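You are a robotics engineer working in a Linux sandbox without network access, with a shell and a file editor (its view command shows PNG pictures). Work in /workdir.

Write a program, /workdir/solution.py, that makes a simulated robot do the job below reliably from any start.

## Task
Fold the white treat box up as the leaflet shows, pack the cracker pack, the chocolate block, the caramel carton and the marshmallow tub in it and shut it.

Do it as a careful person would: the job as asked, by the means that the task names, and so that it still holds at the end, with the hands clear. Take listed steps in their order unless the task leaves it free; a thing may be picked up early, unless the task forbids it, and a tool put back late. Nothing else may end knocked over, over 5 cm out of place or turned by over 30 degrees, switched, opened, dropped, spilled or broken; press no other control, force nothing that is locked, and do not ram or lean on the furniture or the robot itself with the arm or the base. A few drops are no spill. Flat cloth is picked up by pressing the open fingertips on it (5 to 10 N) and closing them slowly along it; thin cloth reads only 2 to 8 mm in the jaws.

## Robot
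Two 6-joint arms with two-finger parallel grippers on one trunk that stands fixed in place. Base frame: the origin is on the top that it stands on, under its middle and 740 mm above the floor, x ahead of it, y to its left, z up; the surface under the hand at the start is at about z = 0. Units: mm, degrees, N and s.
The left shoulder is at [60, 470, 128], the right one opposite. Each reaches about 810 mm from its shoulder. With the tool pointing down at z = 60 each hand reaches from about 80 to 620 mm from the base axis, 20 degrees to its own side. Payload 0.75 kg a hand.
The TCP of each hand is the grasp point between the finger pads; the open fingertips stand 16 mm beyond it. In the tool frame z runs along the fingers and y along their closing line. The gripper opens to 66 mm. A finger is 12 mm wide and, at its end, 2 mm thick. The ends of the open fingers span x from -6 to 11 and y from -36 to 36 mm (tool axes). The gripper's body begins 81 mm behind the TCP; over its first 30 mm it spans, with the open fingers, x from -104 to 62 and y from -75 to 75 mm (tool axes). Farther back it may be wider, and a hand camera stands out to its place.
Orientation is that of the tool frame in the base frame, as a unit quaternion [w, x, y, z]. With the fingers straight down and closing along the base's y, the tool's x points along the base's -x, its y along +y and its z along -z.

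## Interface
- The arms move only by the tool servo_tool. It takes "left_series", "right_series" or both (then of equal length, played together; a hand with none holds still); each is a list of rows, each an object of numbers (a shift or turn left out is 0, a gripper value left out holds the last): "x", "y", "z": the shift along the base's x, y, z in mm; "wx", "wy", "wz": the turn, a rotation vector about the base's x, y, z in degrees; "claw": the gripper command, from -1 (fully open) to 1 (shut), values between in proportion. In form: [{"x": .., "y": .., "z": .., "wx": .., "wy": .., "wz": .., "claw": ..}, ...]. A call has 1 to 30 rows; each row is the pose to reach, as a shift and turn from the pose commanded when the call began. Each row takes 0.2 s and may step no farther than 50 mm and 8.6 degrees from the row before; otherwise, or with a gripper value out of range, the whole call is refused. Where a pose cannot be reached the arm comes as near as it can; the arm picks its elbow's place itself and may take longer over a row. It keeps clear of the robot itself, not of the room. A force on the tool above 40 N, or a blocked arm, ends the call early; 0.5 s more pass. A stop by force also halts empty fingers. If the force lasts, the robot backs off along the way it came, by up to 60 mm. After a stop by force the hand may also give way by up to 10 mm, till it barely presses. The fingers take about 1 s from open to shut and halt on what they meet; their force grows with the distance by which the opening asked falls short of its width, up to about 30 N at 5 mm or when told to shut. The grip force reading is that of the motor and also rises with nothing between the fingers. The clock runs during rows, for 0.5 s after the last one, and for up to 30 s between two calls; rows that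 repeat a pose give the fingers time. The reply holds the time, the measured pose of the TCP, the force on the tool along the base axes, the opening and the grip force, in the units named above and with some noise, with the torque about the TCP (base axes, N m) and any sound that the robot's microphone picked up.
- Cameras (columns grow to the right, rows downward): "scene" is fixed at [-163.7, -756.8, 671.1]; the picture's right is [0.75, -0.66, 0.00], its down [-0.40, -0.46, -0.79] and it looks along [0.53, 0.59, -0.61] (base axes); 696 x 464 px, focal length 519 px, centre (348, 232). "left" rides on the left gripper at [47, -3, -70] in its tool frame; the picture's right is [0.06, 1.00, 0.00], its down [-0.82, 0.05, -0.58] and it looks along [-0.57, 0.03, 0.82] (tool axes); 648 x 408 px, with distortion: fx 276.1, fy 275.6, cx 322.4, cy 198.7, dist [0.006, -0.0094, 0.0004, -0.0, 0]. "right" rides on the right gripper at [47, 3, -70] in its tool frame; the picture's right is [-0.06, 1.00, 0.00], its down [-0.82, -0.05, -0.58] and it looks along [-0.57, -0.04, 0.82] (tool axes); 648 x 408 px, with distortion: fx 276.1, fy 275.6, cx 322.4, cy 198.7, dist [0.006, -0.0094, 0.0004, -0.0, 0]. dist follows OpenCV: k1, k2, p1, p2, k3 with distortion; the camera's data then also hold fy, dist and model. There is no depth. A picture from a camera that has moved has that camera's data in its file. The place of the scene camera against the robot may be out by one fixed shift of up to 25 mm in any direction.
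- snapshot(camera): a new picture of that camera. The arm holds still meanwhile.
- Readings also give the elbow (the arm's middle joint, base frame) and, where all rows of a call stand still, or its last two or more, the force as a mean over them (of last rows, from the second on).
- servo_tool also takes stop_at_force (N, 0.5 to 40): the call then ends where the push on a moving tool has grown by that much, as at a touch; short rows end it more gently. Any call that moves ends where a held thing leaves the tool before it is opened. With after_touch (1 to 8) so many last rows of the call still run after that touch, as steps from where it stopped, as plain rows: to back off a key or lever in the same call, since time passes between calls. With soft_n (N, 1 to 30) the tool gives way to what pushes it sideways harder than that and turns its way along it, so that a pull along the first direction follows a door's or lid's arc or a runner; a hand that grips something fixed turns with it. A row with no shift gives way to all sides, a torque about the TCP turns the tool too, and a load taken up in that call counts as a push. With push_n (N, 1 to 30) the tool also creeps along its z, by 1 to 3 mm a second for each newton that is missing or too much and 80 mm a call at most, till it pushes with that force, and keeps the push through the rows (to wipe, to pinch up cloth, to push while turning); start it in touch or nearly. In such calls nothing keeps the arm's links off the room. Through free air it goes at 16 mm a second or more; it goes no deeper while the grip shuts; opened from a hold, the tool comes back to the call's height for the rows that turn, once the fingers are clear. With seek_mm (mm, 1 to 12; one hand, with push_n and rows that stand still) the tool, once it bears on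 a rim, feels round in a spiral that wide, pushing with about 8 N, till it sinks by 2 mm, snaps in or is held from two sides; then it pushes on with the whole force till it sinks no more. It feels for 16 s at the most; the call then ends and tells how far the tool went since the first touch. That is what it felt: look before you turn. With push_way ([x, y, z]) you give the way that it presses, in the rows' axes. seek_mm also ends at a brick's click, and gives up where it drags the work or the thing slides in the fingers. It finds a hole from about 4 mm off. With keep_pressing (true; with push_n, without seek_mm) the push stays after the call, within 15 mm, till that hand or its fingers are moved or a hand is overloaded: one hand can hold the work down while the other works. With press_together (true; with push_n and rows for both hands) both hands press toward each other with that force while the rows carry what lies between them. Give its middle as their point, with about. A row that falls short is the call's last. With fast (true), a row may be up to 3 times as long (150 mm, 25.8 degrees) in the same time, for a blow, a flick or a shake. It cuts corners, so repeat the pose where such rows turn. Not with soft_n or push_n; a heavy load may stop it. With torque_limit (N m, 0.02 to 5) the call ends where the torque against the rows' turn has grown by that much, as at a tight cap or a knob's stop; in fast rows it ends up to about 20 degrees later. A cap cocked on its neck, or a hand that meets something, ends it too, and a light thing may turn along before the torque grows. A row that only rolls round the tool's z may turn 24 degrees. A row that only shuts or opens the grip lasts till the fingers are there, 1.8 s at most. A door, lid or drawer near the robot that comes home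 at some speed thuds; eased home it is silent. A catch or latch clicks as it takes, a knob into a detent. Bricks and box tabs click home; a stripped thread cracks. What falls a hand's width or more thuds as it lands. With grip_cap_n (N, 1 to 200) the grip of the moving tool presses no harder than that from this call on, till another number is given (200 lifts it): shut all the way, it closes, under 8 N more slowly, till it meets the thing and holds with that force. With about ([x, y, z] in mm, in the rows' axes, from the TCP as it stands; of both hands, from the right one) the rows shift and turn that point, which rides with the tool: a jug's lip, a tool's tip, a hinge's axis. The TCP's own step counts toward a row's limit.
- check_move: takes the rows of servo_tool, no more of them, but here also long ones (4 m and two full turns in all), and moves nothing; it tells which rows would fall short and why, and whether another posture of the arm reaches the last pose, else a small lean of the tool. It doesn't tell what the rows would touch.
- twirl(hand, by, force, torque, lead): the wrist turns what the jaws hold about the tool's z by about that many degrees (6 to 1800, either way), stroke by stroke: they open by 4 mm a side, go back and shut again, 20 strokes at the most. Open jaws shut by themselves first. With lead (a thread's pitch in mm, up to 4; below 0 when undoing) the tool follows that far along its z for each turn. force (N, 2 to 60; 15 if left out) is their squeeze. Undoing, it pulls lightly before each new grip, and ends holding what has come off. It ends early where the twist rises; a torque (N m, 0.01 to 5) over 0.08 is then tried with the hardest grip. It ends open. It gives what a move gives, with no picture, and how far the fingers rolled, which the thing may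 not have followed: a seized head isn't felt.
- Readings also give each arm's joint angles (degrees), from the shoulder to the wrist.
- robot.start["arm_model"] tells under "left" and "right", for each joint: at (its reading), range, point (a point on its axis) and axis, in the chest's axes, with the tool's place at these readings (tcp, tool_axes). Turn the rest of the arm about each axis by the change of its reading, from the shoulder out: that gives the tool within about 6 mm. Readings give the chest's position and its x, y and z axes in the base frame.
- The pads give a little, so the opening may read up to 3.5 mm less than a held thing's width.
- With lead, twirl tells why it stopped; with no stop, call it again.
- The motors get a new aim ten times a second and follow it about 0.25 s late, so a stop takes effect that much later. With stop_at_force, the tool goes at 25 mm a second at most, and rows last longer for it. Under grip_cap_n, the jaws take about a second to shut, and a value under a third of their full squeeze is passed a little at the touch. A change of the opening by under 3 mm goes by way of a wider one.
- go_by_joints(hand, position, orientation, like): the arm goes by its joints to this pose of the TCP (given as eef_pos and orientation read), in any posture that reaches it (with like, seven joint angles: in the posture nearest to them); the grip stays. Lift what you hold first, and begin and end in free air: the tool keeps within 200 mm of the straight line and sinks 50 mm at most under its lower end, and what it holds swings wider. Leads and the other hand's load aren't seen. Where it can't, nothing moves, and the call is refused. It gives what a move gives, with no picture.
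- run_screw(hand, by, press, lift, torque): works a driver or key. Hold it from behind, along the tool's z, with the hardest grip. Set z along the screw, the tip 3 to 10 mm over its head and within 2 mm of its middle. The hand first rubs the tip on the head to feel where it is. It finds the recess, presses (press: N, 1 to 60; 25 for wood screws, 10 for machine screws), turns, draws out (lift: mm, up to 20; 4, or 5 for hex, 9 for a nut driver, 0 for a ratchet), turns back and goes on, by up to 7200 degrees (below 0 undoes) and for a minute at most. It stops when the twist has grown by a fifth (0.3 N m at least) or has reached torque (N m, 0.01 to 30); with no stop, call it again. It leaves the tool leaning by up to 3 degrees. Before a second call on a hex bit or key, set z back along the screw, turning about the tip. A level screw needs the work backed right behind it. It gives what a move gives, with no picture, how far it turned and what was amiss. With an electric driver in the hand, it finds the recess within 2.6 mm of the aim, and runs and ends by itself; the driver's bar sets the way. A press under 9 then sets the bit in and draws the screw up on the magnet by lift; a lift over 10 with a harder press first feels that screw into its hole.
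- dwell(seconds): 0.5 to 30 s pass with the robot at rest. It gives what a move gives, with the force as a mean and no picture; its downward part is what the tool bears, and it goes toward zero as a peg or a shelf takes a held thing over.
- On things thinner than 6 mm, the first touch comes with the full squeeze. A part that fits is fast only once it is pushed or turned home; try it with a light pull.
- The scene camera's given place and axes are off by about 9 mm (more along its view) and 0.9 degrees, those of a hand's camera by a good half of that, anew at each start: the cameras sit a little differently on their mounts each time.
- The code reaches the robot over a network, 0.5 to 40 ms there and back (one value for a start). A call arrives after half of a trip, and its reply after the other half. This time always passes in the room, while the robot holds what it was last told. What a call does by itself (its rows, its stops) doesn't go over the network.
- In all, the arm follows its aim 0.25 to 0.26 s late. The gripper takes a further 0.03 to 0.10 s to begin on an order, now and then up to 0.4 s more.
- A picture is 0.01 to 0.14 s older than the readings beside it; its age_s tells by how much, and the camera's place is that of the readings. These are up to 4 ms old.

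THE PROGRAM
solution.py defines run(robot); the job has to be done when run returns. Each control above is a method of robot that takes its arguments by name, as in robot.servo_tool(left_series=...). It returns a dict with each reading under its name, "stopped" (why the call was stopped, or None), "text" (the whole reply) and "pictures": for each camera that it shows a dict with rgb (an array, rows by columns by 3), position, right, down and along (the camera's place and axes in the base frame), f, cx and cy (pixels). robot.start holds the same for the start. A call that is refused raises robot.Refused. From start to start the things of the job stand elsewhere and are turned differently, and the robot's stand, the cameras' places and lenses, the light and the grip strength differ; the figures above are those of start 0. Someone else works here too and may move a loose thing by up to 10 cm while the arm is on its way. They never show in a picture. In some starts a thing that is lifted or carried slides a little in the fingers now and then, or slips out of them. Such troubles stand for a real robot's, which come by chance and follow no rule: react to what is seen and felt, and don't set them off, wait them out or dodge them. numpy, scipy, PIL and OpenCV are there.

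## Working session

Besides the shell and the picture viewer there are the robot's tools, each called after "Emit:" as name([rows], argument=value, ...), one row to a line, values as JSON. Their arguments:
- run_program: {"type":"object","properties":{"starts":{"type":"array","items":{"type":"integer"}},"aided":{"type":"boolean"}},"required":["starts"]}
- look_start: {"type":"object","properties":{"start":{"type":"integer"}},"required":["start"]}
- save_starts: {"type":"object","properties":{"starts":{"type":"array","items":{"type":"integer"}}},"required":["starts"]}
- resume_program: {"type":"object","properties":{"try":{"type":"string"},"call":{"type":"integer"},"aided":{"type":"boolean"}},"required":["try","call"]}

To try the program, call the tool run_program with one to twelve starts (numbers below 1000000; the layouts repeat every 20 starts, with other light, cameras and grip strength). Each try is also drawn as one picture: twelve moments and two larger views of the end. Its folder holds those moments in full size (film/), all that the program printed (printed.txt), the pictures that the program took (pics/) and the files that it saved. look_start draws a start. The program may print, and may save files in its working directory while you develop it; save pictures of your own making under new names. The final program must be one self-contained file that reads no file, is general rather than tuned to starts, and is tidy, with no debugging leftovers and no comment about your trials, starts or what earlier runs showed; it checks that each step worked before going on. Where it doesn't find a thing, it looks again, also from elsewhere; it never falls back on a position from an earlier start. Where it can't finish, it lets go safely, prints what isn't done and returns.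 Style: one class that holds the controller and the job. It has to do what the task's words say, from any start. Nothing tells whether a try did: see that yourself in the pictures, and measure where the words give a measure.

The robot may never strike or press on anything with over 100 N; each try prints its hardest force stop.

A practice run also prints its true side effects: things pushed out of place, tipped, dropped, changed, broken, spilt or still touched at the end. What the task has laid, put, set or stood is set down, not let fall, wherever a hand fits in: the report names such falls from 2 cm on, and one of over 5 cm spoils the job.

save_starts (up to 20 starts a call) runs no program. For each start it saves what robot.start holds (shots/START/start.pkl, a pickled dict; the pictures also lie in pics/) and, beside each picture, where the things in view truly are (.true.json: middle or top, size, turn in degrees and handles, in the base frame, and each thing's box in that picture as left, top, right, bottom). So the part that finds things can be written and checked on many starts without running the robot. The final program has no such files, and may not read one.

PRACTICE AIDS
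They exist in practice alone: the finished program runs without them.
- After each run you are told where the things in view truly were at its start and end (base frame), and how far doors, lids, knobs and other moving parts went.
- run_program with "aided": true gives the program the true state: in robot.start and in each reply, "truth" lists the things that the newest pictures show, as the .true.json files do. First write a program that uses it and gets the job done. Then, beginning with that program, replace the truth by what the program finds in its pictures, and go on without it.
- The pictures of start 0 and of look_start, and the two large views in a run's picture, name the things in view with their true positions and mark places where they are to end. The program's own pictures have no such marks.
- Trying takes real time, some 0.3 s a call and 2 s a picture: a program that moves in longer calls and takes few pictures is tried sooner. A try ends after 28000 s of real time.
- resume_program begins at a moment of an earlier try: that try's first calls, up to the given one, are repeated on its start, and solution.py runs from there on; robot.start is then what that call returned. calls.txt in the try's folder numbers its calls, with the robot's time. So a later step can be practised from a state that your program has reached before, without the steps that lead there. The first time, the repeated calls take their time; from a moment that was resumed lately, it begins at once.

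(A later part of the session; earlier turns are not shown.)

Emit:
run_program(starts=[474,466,462,464], aided=true)

```text
start 474: the program ran to its end; ended at 281 s after 134 calls; force stops 0; side effects: none; picture: runs/095_start474/film.png
truly, at the start (base frame, mm): white treat box middle [300.0, -170.0, 2.0], turned 145.0 degrees; cracker pack middle [188.0, 26.0, 15.0], turned -46.0 degrees; white treat box inside top [299.0, -171.0, 3.0], turned 145.0 degrees; chocolate block middle [356.0, 96.0, 10.0], turned -133.0 degrees; caramel carton middle [194.0, 218.0, 15.0], turned 3.0 degrees; marshmallow tub middle [499.0, 60.0, 18.0], turned -171.0 degrees; white treat box right side middle [206.0, -103.0, 2.0], turned to 0.0 degrees (shut 90.0, open 0.0); white treat box front wall middle [370.0, -71.0, 2.0], turned to -0.0 degrees (shut 90.0, open 0.0); white treat box right front ear middle [277.0, -3.0, 2.0], turned to -0.0 degrees (shut 90.0, open 0.0); white treat box wall top middle [386.0, -49.0, 2.0], turned to -0.0 degrees (shut 90.0, open 0.0); white treat box inner wall middle [401.0, -27.0, 2.0], turned to 0.0 degrees (shut 90.0, open 0.0); white treat box back wall middle [231.0, -268.0, 2.0], turned to -0.0 degrees (shut 90.0, open 0.0); white treat box right back ear middle [137.0, -201.0, 2.0], turned to 0.0 degrees (shut 90.0, open 0.0); white treat box left side middle [395.0, -236.0, 2.0], turned to 0.0 degrees (shut 90.0, open 0.0); white treat box left front ear middle [465.0, -136.0, 2.0], turned to -0.0 degrees (shut 90.0, open 0.0); white treat box left back ear middle [325.0, -334.0, 2.0], turned to 0.0 degrees (shut 90.0, open 0.0)
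truly, at the end (base frame, mm): white treat box middle [300.0, -170.0, 2.0], turned 145.0 degrees; cracker pack middle [188.0, 26.0, 15.0], turned -46.0 degrees; white treat box inside top [299.0, -171.0, 3.0], turned 145.0 degrees; chocolate block middle [310.0, 153.0, 10.0], turned -133.0 degrees; caramel carton middle [217.0, 175.0, 15.0], turned 3.0 degrees; marshmallow tub middle [390.0, 162.0, 18.0], turned -172.0 degrees; white treat box right front ear middle [277.0, -3.0, 2.0], turned to -0.0 degrees (shut 90.0, open 0.0); white treat box inner wall middle [401.0, -27.0, 2.0], turned to 0.0 degrees (shut 90.0, open 0.0); white treat box wall top middle [386.0, -49.0, 2.0], turned to -0.0 degrees (shut 90.0, open 0.0); white treat box front wall middle [370.0, -71.0, 2.0], turned to -0.0 degrees (shut 90.0, open 0.0); white treat box back wall middle [231.0, -268.0, 2.0], turned to -0.0 degrees (shut 90.0, open 0.0); white treat box left back ear middle [325.0, -334.0, 2.0], turned to 0.0 degrees (shut 90.0, open 0.0); white treat box lid middle [164.0, -363.0, 2.0], turned to 0.0 degrees (shut 90.0, open 0.0); white treat box left lid wing middle [249.0, -426.0, 2.0], turned to 0.0 degrees (shut 90.0, open 0.0); coconut collar middle [350.0, 390.0, 15.0], turned -90.0 degrees; palm crown middle [230.0, 390.0, 13.0], turned -90.0 degrees
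truly, parts that move: white treat box right side turns from 90 (shut) to 0 (open) degrees: 0 at the start, 0 to 0 on the way, 0 at the end; white treat box front wall turns from 90 (shut) to 0 (open) degrees: -0 at the start, -0 to -0 on the way, -0 at the end; white treat box right front ear turns from 90 (shut) to 0 (open) degrees: -0 at the start, -0 to -0 on the way, -0 at the end; white treat box wall top turns from 90 (shut) to 0 (open) degrees: -0 at the start, -0 to -0 on the way, -0 at the end; white treat box inner wall turns from 90 (shut) to 0 (open) degrees: 0 at the start, 0 to 0 on the way, 0 at the end; white treat box back wall turns from 90 (shut) to 0 (open) degrees: -0 at the start, -0 to -0 on the way, -0 at the end; white treat box right back ear turns from 90 (shut) to 0 (open) degrees: 0 at the start, 0 to 0 on the way, 0 at the end; white treat box left side turns from 90 (shut) to 0 (open) degrees: 0 at the start, 0 to 0 on the way, 0 at the end

start 466: the program ran to its end; ended at 285 s after 134 calls; force stops 0; side effects: none; picture: runs/095_start466/film.png
truly, at the start (base frame, mm): white treat box middle [268.0, -225.0, 2.0], turned 159.0 degrees; cracker pack middle [148.0, 14.0, 15.0], turned 56.0 degrees; white treat box inside top [267.0, -227.0, 3.0], turned 159.0 degrees; chocolate block middle [424.0, 17.0, 10.0], turned -103.0 degrees; caramel carton middle [378.0, 173.0, 15.0], turned 74.0 degrees; marshmallow tub middle [520.0, 128.0, 18.0], turned 55.0 degrees; white treat box left side middle [375.0, -267.0, 2.0], turned to 0.0 degrees (shut 90.0, open 0.0); white treat box left front ear middle [420.0, -153.0, 2.0], turned to -0.0 degrees (shut 90.0, open 0.0); white treat box front wall middle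 [312.0, -113.0, 2.0], turned to -0.0 degrees (shut 90.0, open 0.0); white treat box wall top middle [322.0, -87.0, 2.0], turned to -0.0 degrees (shut 90.0, open 0.0); white treat box left back ear middle [331.0, -379.0, 2.0], turned to 0.0 degrees (shut 90.0, open 0.0); box leaflet middle [592.0, -226.0, 133.0], turned -90.0 degrees; white treat box inner wall middle [331.0, -62.0, 2.0], turned to 0.0 degrees (shut 90.0, open 0.0); white treat box back wall middle [224.0, -338.0, 2.0], turned to -0.0 degrees (shut 90.0, open 0.0); white treat box right side middle [160.0, -183.0, 2.0], turned to 0.0 degrees (shut 90.0, open 0.0); white treat box right front ear middle [205.0, -69.0, 2.0], turned to -0.0 degrees (shut 90.0, open 0.0)
truly, at the end (base frame, mm): white treat box middle [268.0, -225.0, 2.0], turned 159.0 degrees; cracker pack middle [148.0, 14.0, 15.0], turned 56.0 degrees; white treat box inside top [267.0, -227.0, 3.0], turned 159.0 degrees; chocolate block middle [378.0, 74.0, 10.0], turned -103.0 degrees; caramel carton middle [303.0, 235.0, 15.0], turned 98.0 degrees; marshmallow tub middle [402.0, 216.0, 18.0], turned 55.0 degrees; white treat box inner wall middle [331.0, -62.0, 2.0], turned to 0.0 degrees (shut 90.0, open 0.0); white treat box wall top middle [322.0, -87.0, 2.0], turned to -0.0 degrees (shut 90.0, open 0.0); white treat box front wall middle [312.0, -113.0, 2.0], turned to -0.0 degrees (shut 90.0, open 0.0); white treat box back wall middle [224.0, -338.0, 2.0], turned to -0.0 degrees (shut 90.0, open 0.0); white treat box left front ear middle [420.0, -153.0, 2.0], turned to -0.0 degrees (shut 90.0, open 0.0); white treat box right front ear middle [205.0, -69.0, 2.0], turned to -0.0 degrees (shut 90.0, open 0.0); white treat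 box left back ear middle [331.0, -379.0, 2.0], turned to 0.0 degrees (shut 90.0, open 0.0); white treat box left side middle [375.0, -267.0, 2.0], turned to 0.0 degrees (shut 90.0, open 0.0); white treat box lid middle [181.0, -445.0, 2.0], turned to 0.0 degrees (shut 90.0, open 0.0); white treat box right back ear middle [116.0, -295.0, 2.0], turned to 0.0 degrees (shut 90.0, open 0.0)
truly, parts that move: white treat box left side turns from 90 (shut) to 0 (open) degrees: 0 at the start, 0 to 0 on the way, 0 at the end; white treat box left front ear turns from 90 (shut) to 0 (open) degrees: -0 at the start, -0 to -0 on the way, -0 at the end; white treat box front wall turns from 90 (shut) to 0 (open) degrees: -0 at the start, -0 to -0 on the way, -0 at the end; white treat box wall top turns from 90 (shut) to 0 (open) degrees: -0 at the start, -0 to -0 on the way, -0 at the end; white treat box left back ear turns from 90 (shut) to 0 (open) degrees: 0 at the start, 0 to 0 on the way, 0 at the end; white treat box inner wall turns from 90 (shut) to 0 (open) degrees: 0 at the start, 0 to 0 on the way, 0 at the end; white treat box back wall turns from 90 (shut) to 0 (open) degrees: -0 at the start, -0 to -0 on the way, -0 at the end; white treat box right side turns from 90 (shut) to 0 (open) degrees: 0 at the start, 0 to 0 on the way, 0 at the end

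start 462: the program ran to its end; ended at 274 s after 140 calls; force stops 0; side effects: none; picture: runs/095_start462/film.png
truly, at the start (base frame, mm): white treat box middle [235.0, -217.0, 2.0], turned -157.0 degrees; cracker pack middle [438.0, 182.0, 15.0], turned 121.0 degrees; white treat box inside top [236.0, -219.0, 3.0], turned -157.0 degrees; chocolate block middle [175.0, 133.0, 10.0], turned -17.0 degrees; caramel carton middle [342.0, 43.0, 15.0], turned 113.0 degrees; marshmallow tub middle [471.0, 73.0, 18.0], turned 74.0 degrees; white treat box left back ear middle [389.0, -282.0, 2.0], turned to 0.0 degrees (shut 90.0, open 0.0); box leaflet middle [587.0, -285.0, 133.0], turned -92.0 degrees; white treat box left lid wing middle [427.0, -395.0, 2.0], turned to 0.0 degrees (shut 90.0, open 0.0); white treat box left side middle [341.0, -171.0, 2.0], turned to 0.0 degrees (shut 90.0, open 0.0); white treat box back wall middle [283.0, -328.0, 2.0], turned to -0.0 degrees (shut 90.0, open 0.0); white treat box lid middle [329.0, -434.0, 2.0], turned to 0.0 degrees (shut 90.0, open 0.0); white treat box left front ear middle [292.0, -59.0, 2.0], turned to -0.0 degrees (shut 90.0, open 0.0); coconut collar middle [350.0, 340.0, 15.0], turned -90.0 degrees; palm crown middle [230.0, 340.0, 13.0], turned -90.0 degrees; white treat box right back ear middle [177.0, -374.0, 2.0], turned to 0.0 degrees (shut 90.0, open 0.0)
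truly, at the end (base frame, mm): white treat box middle [235.0, -217.0, 2.0], turned -157.0 degrees; cracker pack middle [406.0, 204.0, 15.0], turned 123.0 degrees; white treat box inside top [236.0, -219.0, 3.0], turned -157.0 degrees; chocolate block middle [152.0, 202.0, 10.0], turned -17.0 degrees; caramel carton middle [302.0, 104.0, 15.0], turned 113.0 degrees; marshmallow tub middle [468.0, 174.0, 18.0], turned 72.0 degrees; palm crown middle [230.0, 340.0, 13.0], turned -90.0 degrees; white treat box back wall middle [283.0, -328.0, 2.0], turned to -0.0 degrees (shut 90.0, open 0.0); white treat box right back ear middle [177.0, -374.0, 2.0], turned to 0.0 degrees (shut 90.0, open 0.0); coconut collar middle [350.0, 340.0, 15.0], turned -90.0 degrees; white treat box inner wall middle [165.0, -57.0, 2.0], turned to 0.0 degrees (shut 90.0, open 0.0); white treat box lid middle [329.0, -434.0, 2.0], turned to 0.0 degrees (shut 90.0, open 0.0); white treat box right side middle [129.0, -263.0, 2.0], turned to 0.0 degrees (shut 90.0, open 0.0); white treat box left back ear middle [389.0, -282.0, 2.0], turned to 0.0 degrees (shut 90.0, open 0.0); small trunk ring middle [210.0, 445.0, 8.0], turned -90.0 degrees; white treat box right lid wing middle [233.0, -479.0, 2.0], turned to 0.0 degrees (shut 90.0, open 0.0)
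truly, parts that move: white treat box left back ear turns from 90 (shut) to 0 (open) degrees: 0 at the start, 0 to 0 on the way, 0 at the end; white treat box left lid wing turns from 90 (shut) to 0 (open) degrees: 0 at the start, 0 to 0 on the way, 0 at the end; white treat box left side turns from 90 (shut) to 0 (open) degrees: 0 at the start, 0 to 0 on the way, 0 at the end; white treat box back wall turns from 90 (shut) to 0 (open) degrees: -0 at the start, -0 to -0 on the way, -0 at the end; white treat box lid turns from 90 (shut) to 0 (open) degrees: 0 at the start, 0 to 0 on the way, 0 at the end; white treat box left front ear turns from 90 (shut) to 0 (open) degrees: -0 at the start, -0 to -0 on the way, -0 at the end; white treat box right back ear turns from 90 (shut) to 0 (open) degrees: 0 at the start, 0 to 0 on the way, 0 at the end; white treat box right side turns from 90 (shut) to 0 (open) degrees: 0 at the start, 0 to 0 on the way, 0 at the end

start 464: the program ran to its end; ended at 268 s after 135 calls; force stops 0; side effects: none; picture: runs/095_start464/film.png
truly, at the start (base frame, mm): white treat box middle [192.0, -269.0, 2.0], turned 177.0 degrees; cracker pack middle [263.0, 56.0, 15.0], turned -35.0 degrees; white treat box inside top [192.0, -271.0, 3.0], turned 177.0 degrees; chocolate block middle [392.0, -145.0, 10.0], turned -94.0 degrees; caramel carton middle [376.0, 75.0, 15.0], turned -71.0 degrees; marshmallow tub middle [463.0, 136.0, 18.0], turned 96.0 degrees; white treat box left side middle [307.0, -275.0, 2.0], turned to 0.0 degrees (shut 90.0, open 0.0); white treat box left back ear middle [301.0, -395.0, 2.0], turned to 0.0 degrees (shut 90.0, open 0.0); box leaflet middle [595.0, -262.0, 133.0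], turned -92.0 degrees; white treat box left front ear middle [314.0, -153.0, 2.0], turned to -0.0 degrees (shut 90.0, open 0.0); white treat box inner wall middle [201.0, -95.0, 2.0], turned to 0.0 degrees (shut 90.0, open 0.0); white treat box wall top middle [200.0, -121.0, 2.0], turned to -0.0 degrees (shut 90.0, open 0.0); coconut collar middle [350.0, 290.0, 15.0], turned -90.0 degrees; white treat box left lid wing middle [285.0, -514.0, 2.0], turned to 0.0 degrees (shut 90.0, open 0.0); white treat box back wall middle [186.0, -390.0, 2.0], turned to -0.0 degrees (shut 90.0, open 0.0); white treat box front wall middle [198.0, -149.0, 2.0], turned to -0.0 degrees (shut 90.0, open 0.0)
truly, at the end (base frame, mm): white treat box middle [176.0, -273.0, 2.0], turned 179.0 degrees; cracker pack middle [263.0, 56.0, 15.0], turned -35.0 degrees; white treat box inside top [176.0, -274.0, 3.0], turned 179.0 degrees; chocolate block middle [338.0, -197.0, 10.0], turned -93.0 degrees; caramel carton middle [330.0, 133.0, 15.0], turned -71.0 degrees; marshmallow tub middle [348.0, 230.0, 18.0], turned 97.0 degrees; white treat box left front ear middle [293.0, -152.0, 2.0], turned to 0.0 degrees (shut 90.0, open 0.0); white treat box left side middle [292.0, -274.0, 2.0], turned to 0.0 degrees (shut 90.0, open 0.0); white treat box front wall middle [178.0, -152.0, 2.0], turned to 0.0 degrees (shut 90.0, open 0.0); white treat box wall top middle [178.0, -124.0, 2.0], turned to -0.0 degrees (shut 90.0, open 0.0); white treat box inner wall middle [179.0, -98.0, 2.0], turned to -0.0 degrees (shut 90.0, open 0.0); white treat box left back ear middle [290.0, -394.0, 2.0], turned to 0.0 degrees (shut 90.0, open 0.0); box leaflet middle [595.0, -262.0, 133.0], turned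 -92.0 degrees; palm crown middle [230.0, 290.0, 13.0], turned -90.0 degrees; white treat box back wall middle [175.0, -393.0, 2.0], turned to -0.0 degrees (shut 90.0, open 0.0); medium trunk ring middle [290.0, 395.0, 8.0], turned -90.0 degrees
truly, parts that move: white treat box left side turns from 90 (shut) to 0 (open) degrees: 0 at the start, 0 to 0 on the way, 0 at the end; white treat box left back ear turns from 90 (shut) to 0 (open) degrees: 0 at the start, 0 to 0 on the way, 0 at the end; white treat box left front ear turns from 90 (shut) to 0 (open) degrees: -0 at the start, -0 to -0 on the way, 0 at the end; white treat box inner wall turns from 90 (shut) to 0 (open) degrees: 0 at the start, 0 to 0 on the way, -0 at the end; white treat box wall top turns from 90 (shut) to 0 (open) degrees: -0 at the start, -0 to -0 on the way, -0 at the end; white treat box left lid wing turns from 90 (shut) to 0 (open) degrees: 0 at the start, 0 to 0 on the way, 0 at the end; white treat box back wall turns from 90 (shut) to 0 (open) degrees: -0 at the start, -0 to -0 on the way, -0 at the end; white treat box front wall turns from 90 (shut) to 0 (open) degrees: -0 at the start, -0 to -0 on the way, 0 at the end
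```

```bash
cd /workdir; cp solution_094.py solution.py; for d in runs/095*; do echo $d; cut -c1-200 $d/out.txt | grep -v ' cal '; done
```

```text
runs/095_start462
0 #ffc survey
56 #ft survey
99 marshmallow tub [467.5  73.9  76. ] ([471.0, 73.0, 18.0], 74.0) -> [417.3 122.7  72. ] ([528.0, 132.0, 18.0], 73.0)
118 marshmallow tub [523.3 133.7  72. ] ([528.0, 132.0, 18.0], 73.0) -> [466.6 174.9  72. ] ([468.0, 174.0, 18.0], 72.0)
129 caramel carton [338.6  44.5 112. ] ([342.0, 43.0, 15.0], 113.0) -> [300.3 103.  112. ] ([302.0, 104.0, 15.0], 113.0)
140 chocolate block [170.6 133.5 344. ] ([175.0, 133.0, 10.0], -17.0) -> [150.7 200.  344. ] ([152.0, 202.0, 10.0], -17.0)
runs/095_start464
0 #ffc survey
56 #ft survey
101 marshmallow tub [464.4 135.8  96. ] ([463.0, 136.0, 18.0], 96.0) -> [410.5 182.4  96. ] ([405.0, 183.0, 18.0], 97.0)
112 marshmallow tub [406.5 183.4  96. ] ([405.0, 183.0, 18.0], 97.0) -> [352.5 228.   96. ] ([348.0, 230.0, 18.0], 97.0)
123 caramel carton [378.4  76.8 288. ] ([376.0, 75.0, 15.0], -71.0) -> [334.4 131.2 288. ] ([330.0, 133.0, 15.0], -71.0)
135 chocolate block [ 394.4 -146.4  268. ] ([392.0, -145.0, 10.0], -94.0) -> [ 344.1 -195.1  264. ] ([338.0, -197.0, 10.0], -93.0)
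runs/095_start466
0 #ffc survey
56 #ft survey
101 marshmallow tub [515.4 125.1  56. ] ([520.0, 128.0, 18.0], 55.0) -> [459.6 167.4  56. ] ([461.0, 172.0, 18.0], 55.0)
112 marshmallow tub [457.6 168.4  56. ] ([461.0, 172.0, 18.0], 55.0) -> [401.8 212.7  56. ] ([401.0, 216.0, 18.0], 55.0)
123 caramel carton [353.7 182.3  96. ] ([356.0, 184.0, 15.0], 96.0) -> [301.7 233.3  96. ] ([303.0, 235.0, 15.0], 98.0)
134 chocolate block [419.5  14.1 256. ] ([424.0, 17.0, 10.0], -103.0) -> [376.2  71.1 256. ] ([378.0, 74.0, 10.0], -103.0)
runs/095_start474
0 #ffc survey
56 #ft survey
101 marshmallow tub [495.6  57.9 188. ] ([499.0, 60.0, 18.0], -171.0) -> [442.8 108.  192. ] ([444.0, 111.0, 18.0], -172.0)
112 marshmallow tub [440.8 110.  188. ] ([444.0, 111.0, 18.0], -172.0) -> [387.9 158.1 192. ] ([390.0, 162.0, 18.0], -172.0)
123 caramel carton [194.1 216.8   4. ] ([194.0, 218.0, 15.0], 3.0) -> [211.5 172.6   0. ] ([217.0, 175.0, 15.0], 3.0)
134 chocolate block [352.1  95.4 228. ] ([356.0, 96.0, 10.0], -133.0) -> [309.1 150.6 224. ] ([310.0, 153.0, 10.0], -133.0)
```

```bash
cd /workdir/src; ./fin.sh; cd ..; python -c "import solution; print('ok')"; diff solution.py solution_094.py; cp solution.py solution_096.py; cp -r src src_096
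```

```text
ok
807,808c807
<         """Drags a treat that lies too far from the nearer arm, or too close to it. The fingertips
<         press on its top behind the middle, so that it does not tip."""
---
>         """Drags a treat that lies too far from the nearer arm, or too close to it, by its top."""
822c821
<         tip = placed(seen, top) - (16 - 2 * sense) * way
---
>         tip = placed(seen, top)
```

Emit:
run_program(starts=[474,480,481,485,487,489,492,494,495,498,499,503])

```text
start 474: the program ran to its end; ended at 3087 s after 1604 calls; force stops 1, the hardest at 40 N; side effects: none; picture: runs/096_start474/film.png
truly, at the start (base frame, mm): white treat box middle [300.0, -170.0, 2.0], turned 145.0 degrees; cracker pack middle [188.0, 26.0, 15.0], turned -46.0 degrees; white treat box inside top [299.0, -171.0, 3.0], turned 145.0 degrees; chocolate block middle [356.0, 96.0, 10.0], turned -133.0 degrees; caramel carton middle [194.0, 218.0, 15.0], turned 3.0 degrees; marshmallow tub middle [499.0, 60.0, 18.0], turned -171.0 degrees; white treat box right side middle [206.0, -103.0, 2.0], turned to 0.0 degrees (shut 90.0, open 0.0); white treat box front wall middle [370.0, -71.0, 2.0], turned to -0.0 degrees (shut 90.0, open 0.0); white treat box right front ear middle [277.0, -3.0, 2.0], turned to -0.0 degrees (shut 90.0, open 0.0); white treat box wall top middle [386.0, -49.0, 2.0], turned to -0.0 degrees (shut 90.0, open 0.0); white treat box inner wall middle [401.0, -27.0, 2.0], turned to 0.0 degrees (shut 90.0, open 0.0); white treat box back wall middle [231.0, -268.0, 2.0], turned to -0.0 degrees (shut 90.0, open 0.0); white treat box right back ear middle [137.0, -201.0, 2.0], turned to 0.0 degrees (shut 90.0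, open 0.0); white treat box left side middle [395.0, -236.0, 2.0], turned to 0.0 degrees (shut 90.0, open 0.0); white treat box left front ear middle [465.0, -136.0, 2.0], turned to -0.0 degrees (shut 90.0, open 0.0); white treat box left back ear middle [325.0, -334.0, 2.0], turned to 0.0 degrees (shut 90.0, open 0.0)
truly, at the end (base frame, mm): white treat box middle [297.0, 82.0, 2.0], turned -179.0 degrees; palm crown middle [230.0, 390.0, 13.0], turned -90.0 degrees; white treat box wall top middle [296.0, 175.0, 50.0], turned to 84.7 degrees (shut 90.0, open 0.0); coconut collar middle [350.0, 390.0, 15.0], turned -90.0 degrees; white treat box front wall middle [296.0, 179.0, 26.0], turned to 89.4 degrees (shut 90.0, open 0.0); white treat box inner wall middle [296.0, 172.0, 27.0], turned to 94.4 degrees (shut 90.0, open 0.0); white treat box lid flap middle [296.0, 167.0, 23.0], turned to 86.0 degrees (shut 90.0, open 0.0); medium trunk ring middle [290.0, 495.0, 8.0], turned -90.0 degrees; small trunk ring middle [210.0, 495.0, 8.0], turned -90.0 degrees; large trunk ring middle [375.0, 495.0, 8.0], turned -90.0 degrees; top shoot middle [460.0, 427.0, 29.0], turned -90.0 degrees; white treat box lid middle [297.0, 75.0, 46.0], turned to 93.9 degrees (shut 90.0, open 0.0); small coconut middle [460.0, 479.0, 21.0], turned -90.0 degrees; white treat box right side middle [205.0, 81.0, 26.0], turned to 89.5 degrees (shut 90.0, open 0.0); white treat box right lid wing middle [209.0, 77.0, 27.0], turned to 89.3 degrees (shut 90.0, open 0.0); medium trunk ring middle [290.0, 580.0, 8.0], turned -90.0 degrees
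truly, parts that move: white treat box right side turns from 90 (shut) to 0 (open) degrees: 0 at the start, 0 to 149.2 on the way, 89.5 at the end; white treat box front wall turns from 90 (shut) to 0 (open) degrees: -0 at the start, -0.2 to 90.5 on the way, 89.4 at the end; white treat box right front ear turns from 90 (shut) to 0 (open) degrees: -0 at the start, -29.7 to 172 on the way, 89.6 at the end; white treat box wall top turns from 90 (shut) to 0 (open) degrees: -0 at the start, -1.8 to 86 on the way, 84.7 at the end; white treat box inner wall turns from 90 (shut) to 0 (open) degrees: 0 at the start, -0.7 to 108.8 on the way, 94.4 at the end; white treat box back wall turns from 90 (shut) to 0 (open) degrees: -0 at the start, -1 to 90.6 on the way, 88.2 at the end; white treat box right back ear turns from 90 (shut) to 0 (open) degrees: 0 at the start, -29.7 to 172 on the way, 90.7 at the end; white treat box left side turns from 90 (shut) to 0 (open) degrees: 0 at the start, 0 to 150.2 on the way, 89.5 at the end
Starting the step anew: stopped in row 5 (right hand): the force on the tool passed its limit at 40 N (the readings are from after the stop); the commanded pose is now the measured one

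start 480: the program ran to its end; ended at 2335 s after 1218 calls; force stops 4, the hardest at 40 N; side effects: none; picture: runs/096_start480/film.png
truly, at the start (base frame, mm): white treat box middle [325.0, -200.0, 2.0], turned -178.0 degrees; cracker pack middle [333.0, 206.0, 15.0], turned -112.0 degrees; white treat box inside top [325.0, -202.0, 3.0], turned -178.0 degrees; chocolate block middle [180.0, 76.0, 10.0], turned -125.0 degrees; caramel carton middle [356.0, 88.0, 15.0], turned 95.0 degrees; marshmallow tub middle [500.0, 114.0, 18.0], turned -9.0 degrees; white treat box front wall middle [321.0, -79.0, 2.0], turned to -0.0 degrees (shut 90.0, open 0.0); white treat box inner wall middle [319.0, -25.0, 2.0], turned to 0.0 degrees (shut 90.0, open 0.0); white treat box right side middle [209.0, -204.0, 2.0], turned to 0.0 degrees (shut 90.0, open 0.0); white treat box wall top middle [320.0, -52.0, 2.0], turned to -0.0 degrees (shut 90.0, open 0.0); white treat box left side middle [440.0, -196.0, 2.0], turned to 0.0 degrees (shut 90.0, open 0.0); white treat box right front ear middle [205.0, -81.0, 2.0], turned to -0.0 degrees (shut 90.0, open 0.0); white treat box left front ear middle [436.0, -74.0, 2.0], turned to -0.0 degrees (shut 90.0, open 0.0); white treat box back wall middle [328.0, -321.0, 2.0], turned to -0.0 degrees (shut 90.0, open 0.0); white treat box right back ear middle [213.0, -324.0, 2.0], turned to 0.0 degrees (shut 90.0, open 0.0); box leaflet middle [585.0, -242.0, 133.0], turned -87.0 degrees
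truly, at the end (base frame, mm): white treat box inside top [289.0, 87.0, 3.0], turned -178.0 degrees; palm crown middle [230.0, 340.0, 13.0], turned -90.0 degrees; white treat box wall top middle [287.0, 183.0, 50.0], turned to 88.0 degrees (shut 90.0, open 0.0); coconut collar middle [350.0, 340.0, 15.0], turned -90.0 degrees; white treat box front wall middle [286.0, 186.0, 26.0], turned to 89.4 degrees (shut 90.0, open 0.0); small trunk ring middle [210.0, 445.0, 8.0], turned -90.0 degrees; medium trunk ring middle [290.0, 445.0, 8.0], turned -90.0 degrees; white treat box inner wall middle [287.0, 179.0, 26.0], turned to 91.1 degrees (shut 90.0, open 0.0); white treat box lid flap middle [287.0, 175.0, 24.0], turned to 86.3 degrees (shut 90.0, open 0.0); large trunk ring middle [375.0, 445.0, 8.0], turned -90.0 degrees; top shoot middle [460.0, 377.0, 29.0], turned -90.0 degrees; small trunk ring middle [210.0, 530.0, 8.0], turned -90.0 degrees; medium trunk ring middle [290.0, 530.0, 8.0], turned -90.0 degrees; white treat box lid middle [290.0, 83.0, 47.0], turned to 93.5 degrees (shut 90.0, open 0.0); small coconut middle [460.0, 429.0, 21.0], turned -90.0 degrees; white treat box right side middle [198.0, 86.0, 26.0], turned to 89.5 degrees (shut 90.0, open 0.0)
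truly, parts that move: white treat box front wall turns from 90 (shut) to 0 (open) degrees: -0 at the start, -0.2 to 90.5 on the way, 89.4 at the end; white treat box inner wall turns from 90 (shut) to 0 (open) degrees: 0 at the start, 0 to 109.4 on the way, 91.1 at the end; white treat box right side turns from 90 (shut) to 0 (open) degrees: 0 at the start, 0 to 148.3 on the way, 89.5 at the end; white treat box wall top turns from 90 (shut) to 0 (open) degrees: -0 at the start, -2.4 to 91.2 on the way, 88 at the end; white treat box left side turns from 90 (shut) to 0 (open) degrees: 0 at the start, 0 to 148.5 on the way, 89.5 at the end; white treat box right front ear turns from 90 (shut) to 0 (open) degrees: -0 at the start, -26.4 to 172 on the way, 89.6 at the end; white treat box left front ear turns from 90 (shut) to 0 (open) degrees: -0 at the start, -26.4 to 172 on the way, 89.6 at the end; white treat box back wall turns from 90 (shut) to 0 (open) degrees: -0 at the start, -0.5 to 90.6 on the way, 88.3 at the end
Starting the step anew: stopped in row 4 (left hand): the force on the tool passed its limit at 40 N (the readings are from after the stop); the commanded pose is now the measured one
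Starting the step anew: stopped in row 3 (left hand): the force on the tool passed its limit at 40 N (the readings are from after the stop); the commanded pose is now the measured one
Starting the step anew: stopped in row 2 (left hand): the force on the tool passed its limit at 40 N (the readings are from after the stop); the commanded pose is now the measured one
Starting the step anew: stopped in row 4 (right hand): the force on the tool passed its limit at 40 N (the readings are from after the stop); the commanded pose is now the measured one

start 481: the program ran to its end; ended at 2335 s after 1209 calls; force stops 1, the hardest at 40 N; side effects: none; picture: runs/096_start481/film.png
truly, at the start (base frame, mm): white treat box middle [153.0, -191.0, 2.0], turned 170.0 degrees; cracker pack middle [220.0, 80.0, 15.0], turned -123.0 degrees; white treat box inside top [153.0, -192.0, 3.0], turned 170.0 degrees; chocolate block middle [247.0, 212.0, 10.0], turned 99.0 degrees; caramel carton middle [362.0, 268.0, 15.0], turned -88.0 degrees; marshmallow tub middle [360.0, -4.0, 18.0], turned -44.0 degrees; white treat box left front ear middle [288.0, -90.0, 2.0], turned to -0.0 degrees (shut 90.0, open 0.0); box leaflet middle [532.0, -169.0, 133.0], turned -89.0 degrees; white treat box left side middle [267.0, -211.0, 2.0], turned to 0.0 degrees (shut 90.0, open 0.0); white treat box front wall middle [174.0, -72.0, 2.0], turned to -0.0 degrees (shut 90.0, open 0.0); white treat box wall top middle [179.0, -45.0, 2.0], turned to -0.0 degrees (shut 90.0, open 0.0); coconut collar middle [300.0, 390.0, 15.0], turned -90.0 degrees; white treat box inner wall middle [184.0, -18.0, 2.0], turned to 0.0 degrees (shut 90.0, open 0.0); top shoot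 middle [410.0, 427.0, 29.0], turned -90.0 degrees; white treat box left back ear middle [246.0, -329.0, 2.0], turned to 0.0 degrees (shut 90.0, open 0.0); small coconut middle [410.0, 479.0, 21.0], turned -90.0 degrees
truly, at the end (base frame, mm): white treat box wall top middle [291.0, 184.0, 50.0], turned to 88.6 degrees (shut 90.0, open 0.0); coconut collar middle [300.0, 390.0, 15.0], turned -90.0 degrees; palm crown middle [180.0, 390.0, 13.0], turned -90.0 degrees; white treat box front wall middle [291.0, 188.0, 26.0], turned to 89.4 degrees (shut 90.0, open 0.0); white treat box inner wall middle [291.0, 180.0, 26.0], turned to 90.6 degrees (shut 90.0, open 0.0); white treat box lid flap middle [291.0, 176.0, 23.0], turned to 85.4 degrees (shut 90.0, open 0.0); medium trunk ring middle [240.0, 495.0, 8.0], turned -90.0 degrees; top shoot middle [410.0, 427.0, 29.0], turned -90.0 degrees; large trunk ring middle [325.0, 495.0, 8.0], turned -90.0 degrees; small trunk ring middle [160.0, 495.0, 8.0], turned -90.0 degrees; small coconut middle [410.0, 479.0, 21.0], turned -90.0 degrees; white treat box lid middle [294.0, 84.0, 46.0], turned to 94.3 degrees (shut 90.0, open 0.0); white treat box right side middle [202.0, 88.0, 26.0], turned to 89.5 degrees (shut 90.0, open 0.0); white treat box right lid wing middle [207.0, 83.0, 27.0], turned to 90.0 degrees (shut 90.0, open 0.0); coconut holder middle [410.0, 505.0, 7.0], turned -90.0 degrees; small coconut middle [410.0, 531.0, 21.0], turned -90.0 degrees
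truly, parts that move: white treat box left front ear turns from 90 (shut) to 0 (open) degrees: -0 at the start, -33.7 to 172 on the way, 89.6 at the end; white treat box left side turns from 90 (shut) to 0 (open) degrees: 0 at the start, 0 to 150.6 on the way, 89.5 at the end; white treat box front wall turns from 90 (shut) to 0 (open) degrees: -0 at the start, -0.2 to 90.6 on the way, 89.4 at the end; white treat box wall top turns from 90 (shut) to 0 (open) degrees: -0 at the start, -1.7 to 95.8 on the way, 88.6 at the end; white treat box inner wall turns from 90 (shut) to 0 (open) degrees: 0 at the start, 0 to 110.3 on the way, 90.6 at the end; white treat box left back ear turns from 90 (shut) to 0 (open) degrees: 0 at the start, -33.9 to 172 on the way, 89.4 at the end; white treat box left lid wing turns from 90 (shut) to 0 (open) degrees: 0 at the start, 0 to 172 on the way, 94.6 at the end; white treat box back wall turns from 90 (shut) to 0 (open) degrees: -0 at the start, -0.3 to 90.5 on the way, 87.7 at the end
Starting the step anew: stopped in row 5 (right hand): the force on the tool passed its limit at 40 N (the readings are from after the stop); the commanded pose is now the measured one
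Starting the step anew: the inner wall does not pass over the ears

start 485: the program ran to its end; ended at 2039 s after 1097 calls; force stops 2, the hardest at 40 N; side effects: none; picture: runs/096_start485/film.png
truly, at the start (base frame, mm): white treat box middle [258.0, -138.0, 2.0], turned -156.0 degrees; cracker pack middle [290.0, 191.0, 15.0], turned -57.0 degrees; white treat box inside top [259.0, -139.0, 3.0], turned -156.0 degrees; chocolate block middle [301.0, 284.0, 10.0], turned 168.0 degrees; caramel carton middle [428.0, 179.0, 15.0], turned -39.0 degrees; marshmallow tub middle [59.0, 137.0, 18.0], turned -31.0 degrees; white treat box left front ear middle [314.0, 21.0, 2.0], turned to -0.0 degrees (shut 90.0, open 0.0); white treat box front wall middle [209.0, -27.0, 2.0], turned to -0.0 degrees (shut 90.0, open 0.0); white treat box wall top middle [198.0, -2.0, 2.0], turned to -0.0 degrees (shut 90.0, open 0.0); white treat box inner wall middle [187.0, 22.0, 2.0], turned to 0.0 degrees (shut 90.0, open 0.0); white treat box left side middle [364.0, -91.0, 2.0], turned to 0.0 degrees (shut 90.0, open 0.0); white treat box right front ear middle [103.0, -73.0, 2.0], turned to -0.0 degrees (shut 90.0, open 0.0); white treat box right side middle [153.0, -184.0, 2.0], turned to 0.0 degrees (shut 90.0, open 0.0); white treat box left back ear middle [413.0, -201.0, 2.0], turned to 0.0 degrees (shut 90.0, open 0.0); white treat box back wall middle [307.0, -248.0, 2.0], turned to -0.0 degrees (shut 90.0, open 0.0); box leaflet middle [592.0, -92.0, 133.0], turned -90.0 degrees
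truly, at the end (base frame, mm): white treat box inside top [292.0, 78.0, 3.0], turned -179.0 degrees; white treat box wall top middle [290.0, 173.0, 50.0], turned to 88.3 degrees (shut 90.0, open 0.0); palm crown middle [230.0, 440.0, 13.0], turned -90.0 degrees; white treat box front wall middle [290.0, 176.0, 26.0], turned to 89.4 degrees (shut 90.0, open 0.0); white treat box inner wall middle [291.0, 169.0, 26.0], turned to 90.9 degrees (shut 90.0, open 0.0); white treat box lid flap middle [291.0, 165.0, 23.0], turned to 87.1 degrees (shut 90.0, open 0.0); coconut collar middle [350.0, 440.0, 15.0], turned -90.0 degrees; medium trunk ring middle [290.0, 545.0, 8.0], turned -90.0 degrees; small trunk ring middle [210.0, 545.0, 8.0], turned -90.0 degrees; white treat box lid middle [292.0, 73.0, 46.0], turned to 93.0 degrees (shut 90.0, open 0.0); white treat box right side middle [200.0, 78.0, 26.0], turned to 89.5 degrees (shut 90.0, open 0.0); top shoot middle [460.0, 477.0, 29.0], turned -90.0 degrees; white treat box right lid wing middle [204.0, 75.0, 27.0], turned to 89.7 degrees (shut 90.0, open 0.0); large trunk ring middle [375.0, 545.0, 8.0], turned -90.0 degrees; white treat box left lid wing middle [377.0, 77.0, 27.0], turned to 94.7 degrees (shut 90.0, open 0.0); white treat box left side middle [383.0, 80.0, 26.0], turned to 89.6 degrees (shut 90.0, open 0.0)
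truly, parts that move: white treat box left front ear turns from 90 (shut) to 0 (open) degrees: -0 at the start, -26.9 to 172 on the way, 89.6 at the end; white treat box front wall turns from 90 (shut) to 0 (open) degrees: -0 at the start, -0.2 to 90.3 on the way, 89.4 at the end; white treat box wall top turns from 90 (shut) to 0 (open) degrees: -0 at the start, -1.1 to 93.8 on the way, 88.3 at the end; white treat box inner wall turns from 90 (shut) to 0 (open) degrees: 0 at the start, 0 to 109.8 on the way, 90.9 at the end; white treat box left side turns from 90 (shut) to 0 (open) degrees: 0 at the start, 0 to 148.5 on the way, 89.6 at the end; white treat box right front ear turns from 90 (shut) to 0 (open) degrees: -0 at the start, -33.2 to 172 on the way, 89.6 at the end; white treat box right side turns from 90 (shut) to 0 (open) degrees: 0 at the start, 0 to 150.4 on the way, 89.5 at the end; white treat box left back ear turns from 90 (shut) to 0 (open) degrees: 0 at the start, -27.1 to 172 on the way, 93.2 at the end
Starting the step anew: stopped in row 3 (left hand): the force on the tool passed its limit at 40 N (the readings are from after the stop); the commanded pose is now the measured one
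Starting the step anew: stopped in row 4 (right hand): the force on the tool passed its limit at 40 N (the readings are from after the stop); the commanded pose is now the measured one

start 487: the program ran to its end; ended at 2505 s after 1325 calls; force stops 2, the hardest at 40 N; side effects: none; picture: runs/096_start487/film.png
truly, at the start (base frame, mm): white treat box middle [239.0, -193.0, 2.0], turned 167.0 degrees; cracker pack middle [493.0, 166.0, 15.0], turned 114.0 degrees; white treat box inside top [239.0, -195.0, 3.0], turned 167.0 degrees; chocolate block middle [345.0, 208.0, 10.0], turned -172.0 degrees; caramel carton middle [394.0, 36.0, 15.0], turned -178.0 degrees; marshmallow tub middle [220.0, 194.0, 18.0], turned -21.0 degrees; white treat box left front ear middle [379.0, -100.0, 2.0], turned to -0.0 degrees (shut 90.0, open 0.0); white treat box front wall middle [266.0, -76.0, 2.0], turned to -0.0 degrees (shut 90.0, open 0.0); white treat box wall top middle [272.0, -49.0, 2.0], turned to -0.0 degrees (shut 90.0, open 0.0); white treat box inner wall middle [278.0, -23.0, 2.0], turned to 0.0 degrees (shut 90.0, open 0.0); white treat box left side middle [352.0, -219.0, 2.0], turned to 0.0 degrees (shut 90.0, open 0.0); white treat box right front ear middle [154.0, -48.0, 2.0], turned to -0.0 degrees (shut 90.0, open 0.0); box leaflet middle [584.0, -186.0, 133.0], turned -88.0 degrees; white treat box right side middle [126.0, -167.0, 2.0], turned to 0.0 degrees (shut 90.0, open 0.0); coconut collar middle [350.0, 390.0, 15.0], turned -90.0 degrees; white treat box left back ear middle [324.0, -337.0, 2.0], turned to 0.0 degrees (shut 90.0, open 0.0)
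truly, at the end (base frame, mm): white treat box inside top [299.0, 80.0, 3.0], turned -179.0 degrees; palm crown middle [230.0, 390.0, 13.0], turned -90.0 degrees; white treat box wall top middle [298.0, 175.0, 50.0], turned to 87.8 degrees (shut 90.0, open 0.0); coconut collar middle [350.0, 390.0, 15.0], turned -90.0 degrees; white treat box front wall middle [298.0, 179.0, 26.0], turned to 89.4 degrees (shut 90.0, open 0.0); white treat box inner wall middle [298.0, 172.0, 26.0], turned to 91.3 degrees (shut 90.0, open 0.0); white treat box lid flap middle [299.0, 167.0, 23.0], turned to 85.3 degrees (shut 90.0, open 0.0); medium trunk ring middle [290.0, 495.0, 8.0], turned -90.0 degrees; small trunk ring middle [210.0, 495.0, 8.0], turned -90.0 degrees; large trunk ring middle [375.0, 495.0, 8.0], turned -90.0 degrees; top shoot middle [460.0, 427.0, 29.0], turned -90.0 degrees; white treat box lid middle [300.0, 75.0, 46.0], turned to 94.4 degrees (shut 90.0, open 0.0); small coconut middle [460.0, 479.0, 21.0], turned -90.0 degrees; white treat box right side middle [208.0, 81.0, 26.0], turned to 89.6 degrees (shut 90.0, open 0.0); white treat box right lid wing middle [212.0, 77.0, 27.0], turned to 88.5 degrees (shut 90.0, open 0.0); medium trunk ring middle [290.0, 580.0, 8.0], turned -90.0 degrees
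truly, parts that move: white treat box left front ear turns from 90 (shut) to 0 (open) degrees: -0 at the start, -33.7 to 172 on the way, 89.6 at the end; white treat box front wall turns from 90 (shut) to 0 (open) degrees: -0 at the start, -0.2 to 90.5 on the way, 89.4 at the end; white treat box wall top turns from 90 (shut) to 0 (open) degrees: -0 at the start, -1.4 to 89 on the way, 87.8 at the end; white treat box inner wall turns from 90 (shut) to 0 (open) degrees: 0 at the start, 0 to 109.5 on the way, 91.3 at the end; white treat box left side turns from 90 (shut) to 0 (open) degrees: 0 at the start, 0 to 150.4 on the way, 89.6 at the end; white treat box right front ear turns from 90 (shut) to 0 (open) degrees: -0 at the start, -31.2 to 172 on the way, 89.6 at the end; white treat box right side turns from 90 (shut) to 0 (open) degrees: 0 at the start, 0 to 149.7 on the way, 89.6 at the end; white treat box left back ear turns from 90 (shut) to 0 (open) degrees: 0 at the start, -33.9 to 172 on the way, 89.7 at the end
Starting the step anew: stopped in row 4 (right hand): the force on the tool passed its limit at 40 N (the readings are from after the stop); the commanded pose is now the measured one
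Starting the step anew: stopped in row 11 (left hand): the force on the tool passed its limit at 40 N (the readings are from after the stop); the commanded pose is now the measured one

start 489: the program ran to its end; ended at 2401 s after 1271 calls; force stops 0; side effects: none; picture: runs/096_start489/film.png
truly, at the start (base frame, mm): white treat box middle [224.0, -224.0, 2.0], turned -171.0 degrees; cracker pack middle [206.0, 66.0, 15.0], turned -91.0 degrees; white treat box inside top [224.0, -226.0, 3.0], turned -171.0 degrees; chocolate block middle [360.0, -8.0, 10.0], turned 139.0 degrees; caramel carton middle [190.0, 169.0, 15.0], turned -56.0 degrees; marshmallow tub middle [458.0, 34.0, 18.0], turned -50.0 degrees; white treat box left front ear middle [318.0, -85.0, 2.0], turned to -0.0 degrees (shut 90.0, open 0.0); coconut collar middle [300.0, 290.0, 15.0], turned -90.0 degrees; box leaflet middle [539.0, -232.0, 133.0], turned -88.0 degrees; white treat box left side middle [338.0, -206.0, 2.0], turned to 0.0 degrees (shut 90.0, open 0.0); white treat box inner wall middle [196.0, -51.0, 2.0], turned to 0.0 degrees (shut 90.0, open 0.0); white treat box left back ear middle [357.0, -324.0, 2.0], turned to 0.0 degrees (shut 90.0, open 0.0); top shoot middle [410.0, 327.0, 29.0], turned -90.0 degrees; white treat box wall top middle [200.0, -78.0, 2.0], turned to -0.0 degrees (shut 90.0, open 0.0); white treat box back wall middle [243.0, -343.0, 2.0], turned to -0.0 degrees (shut 90.0, open 0.0); white treat box front wall middle [204.0, -105.0, 2.0], turned to -0.0 degrees (shut 90.0, open 0.0)
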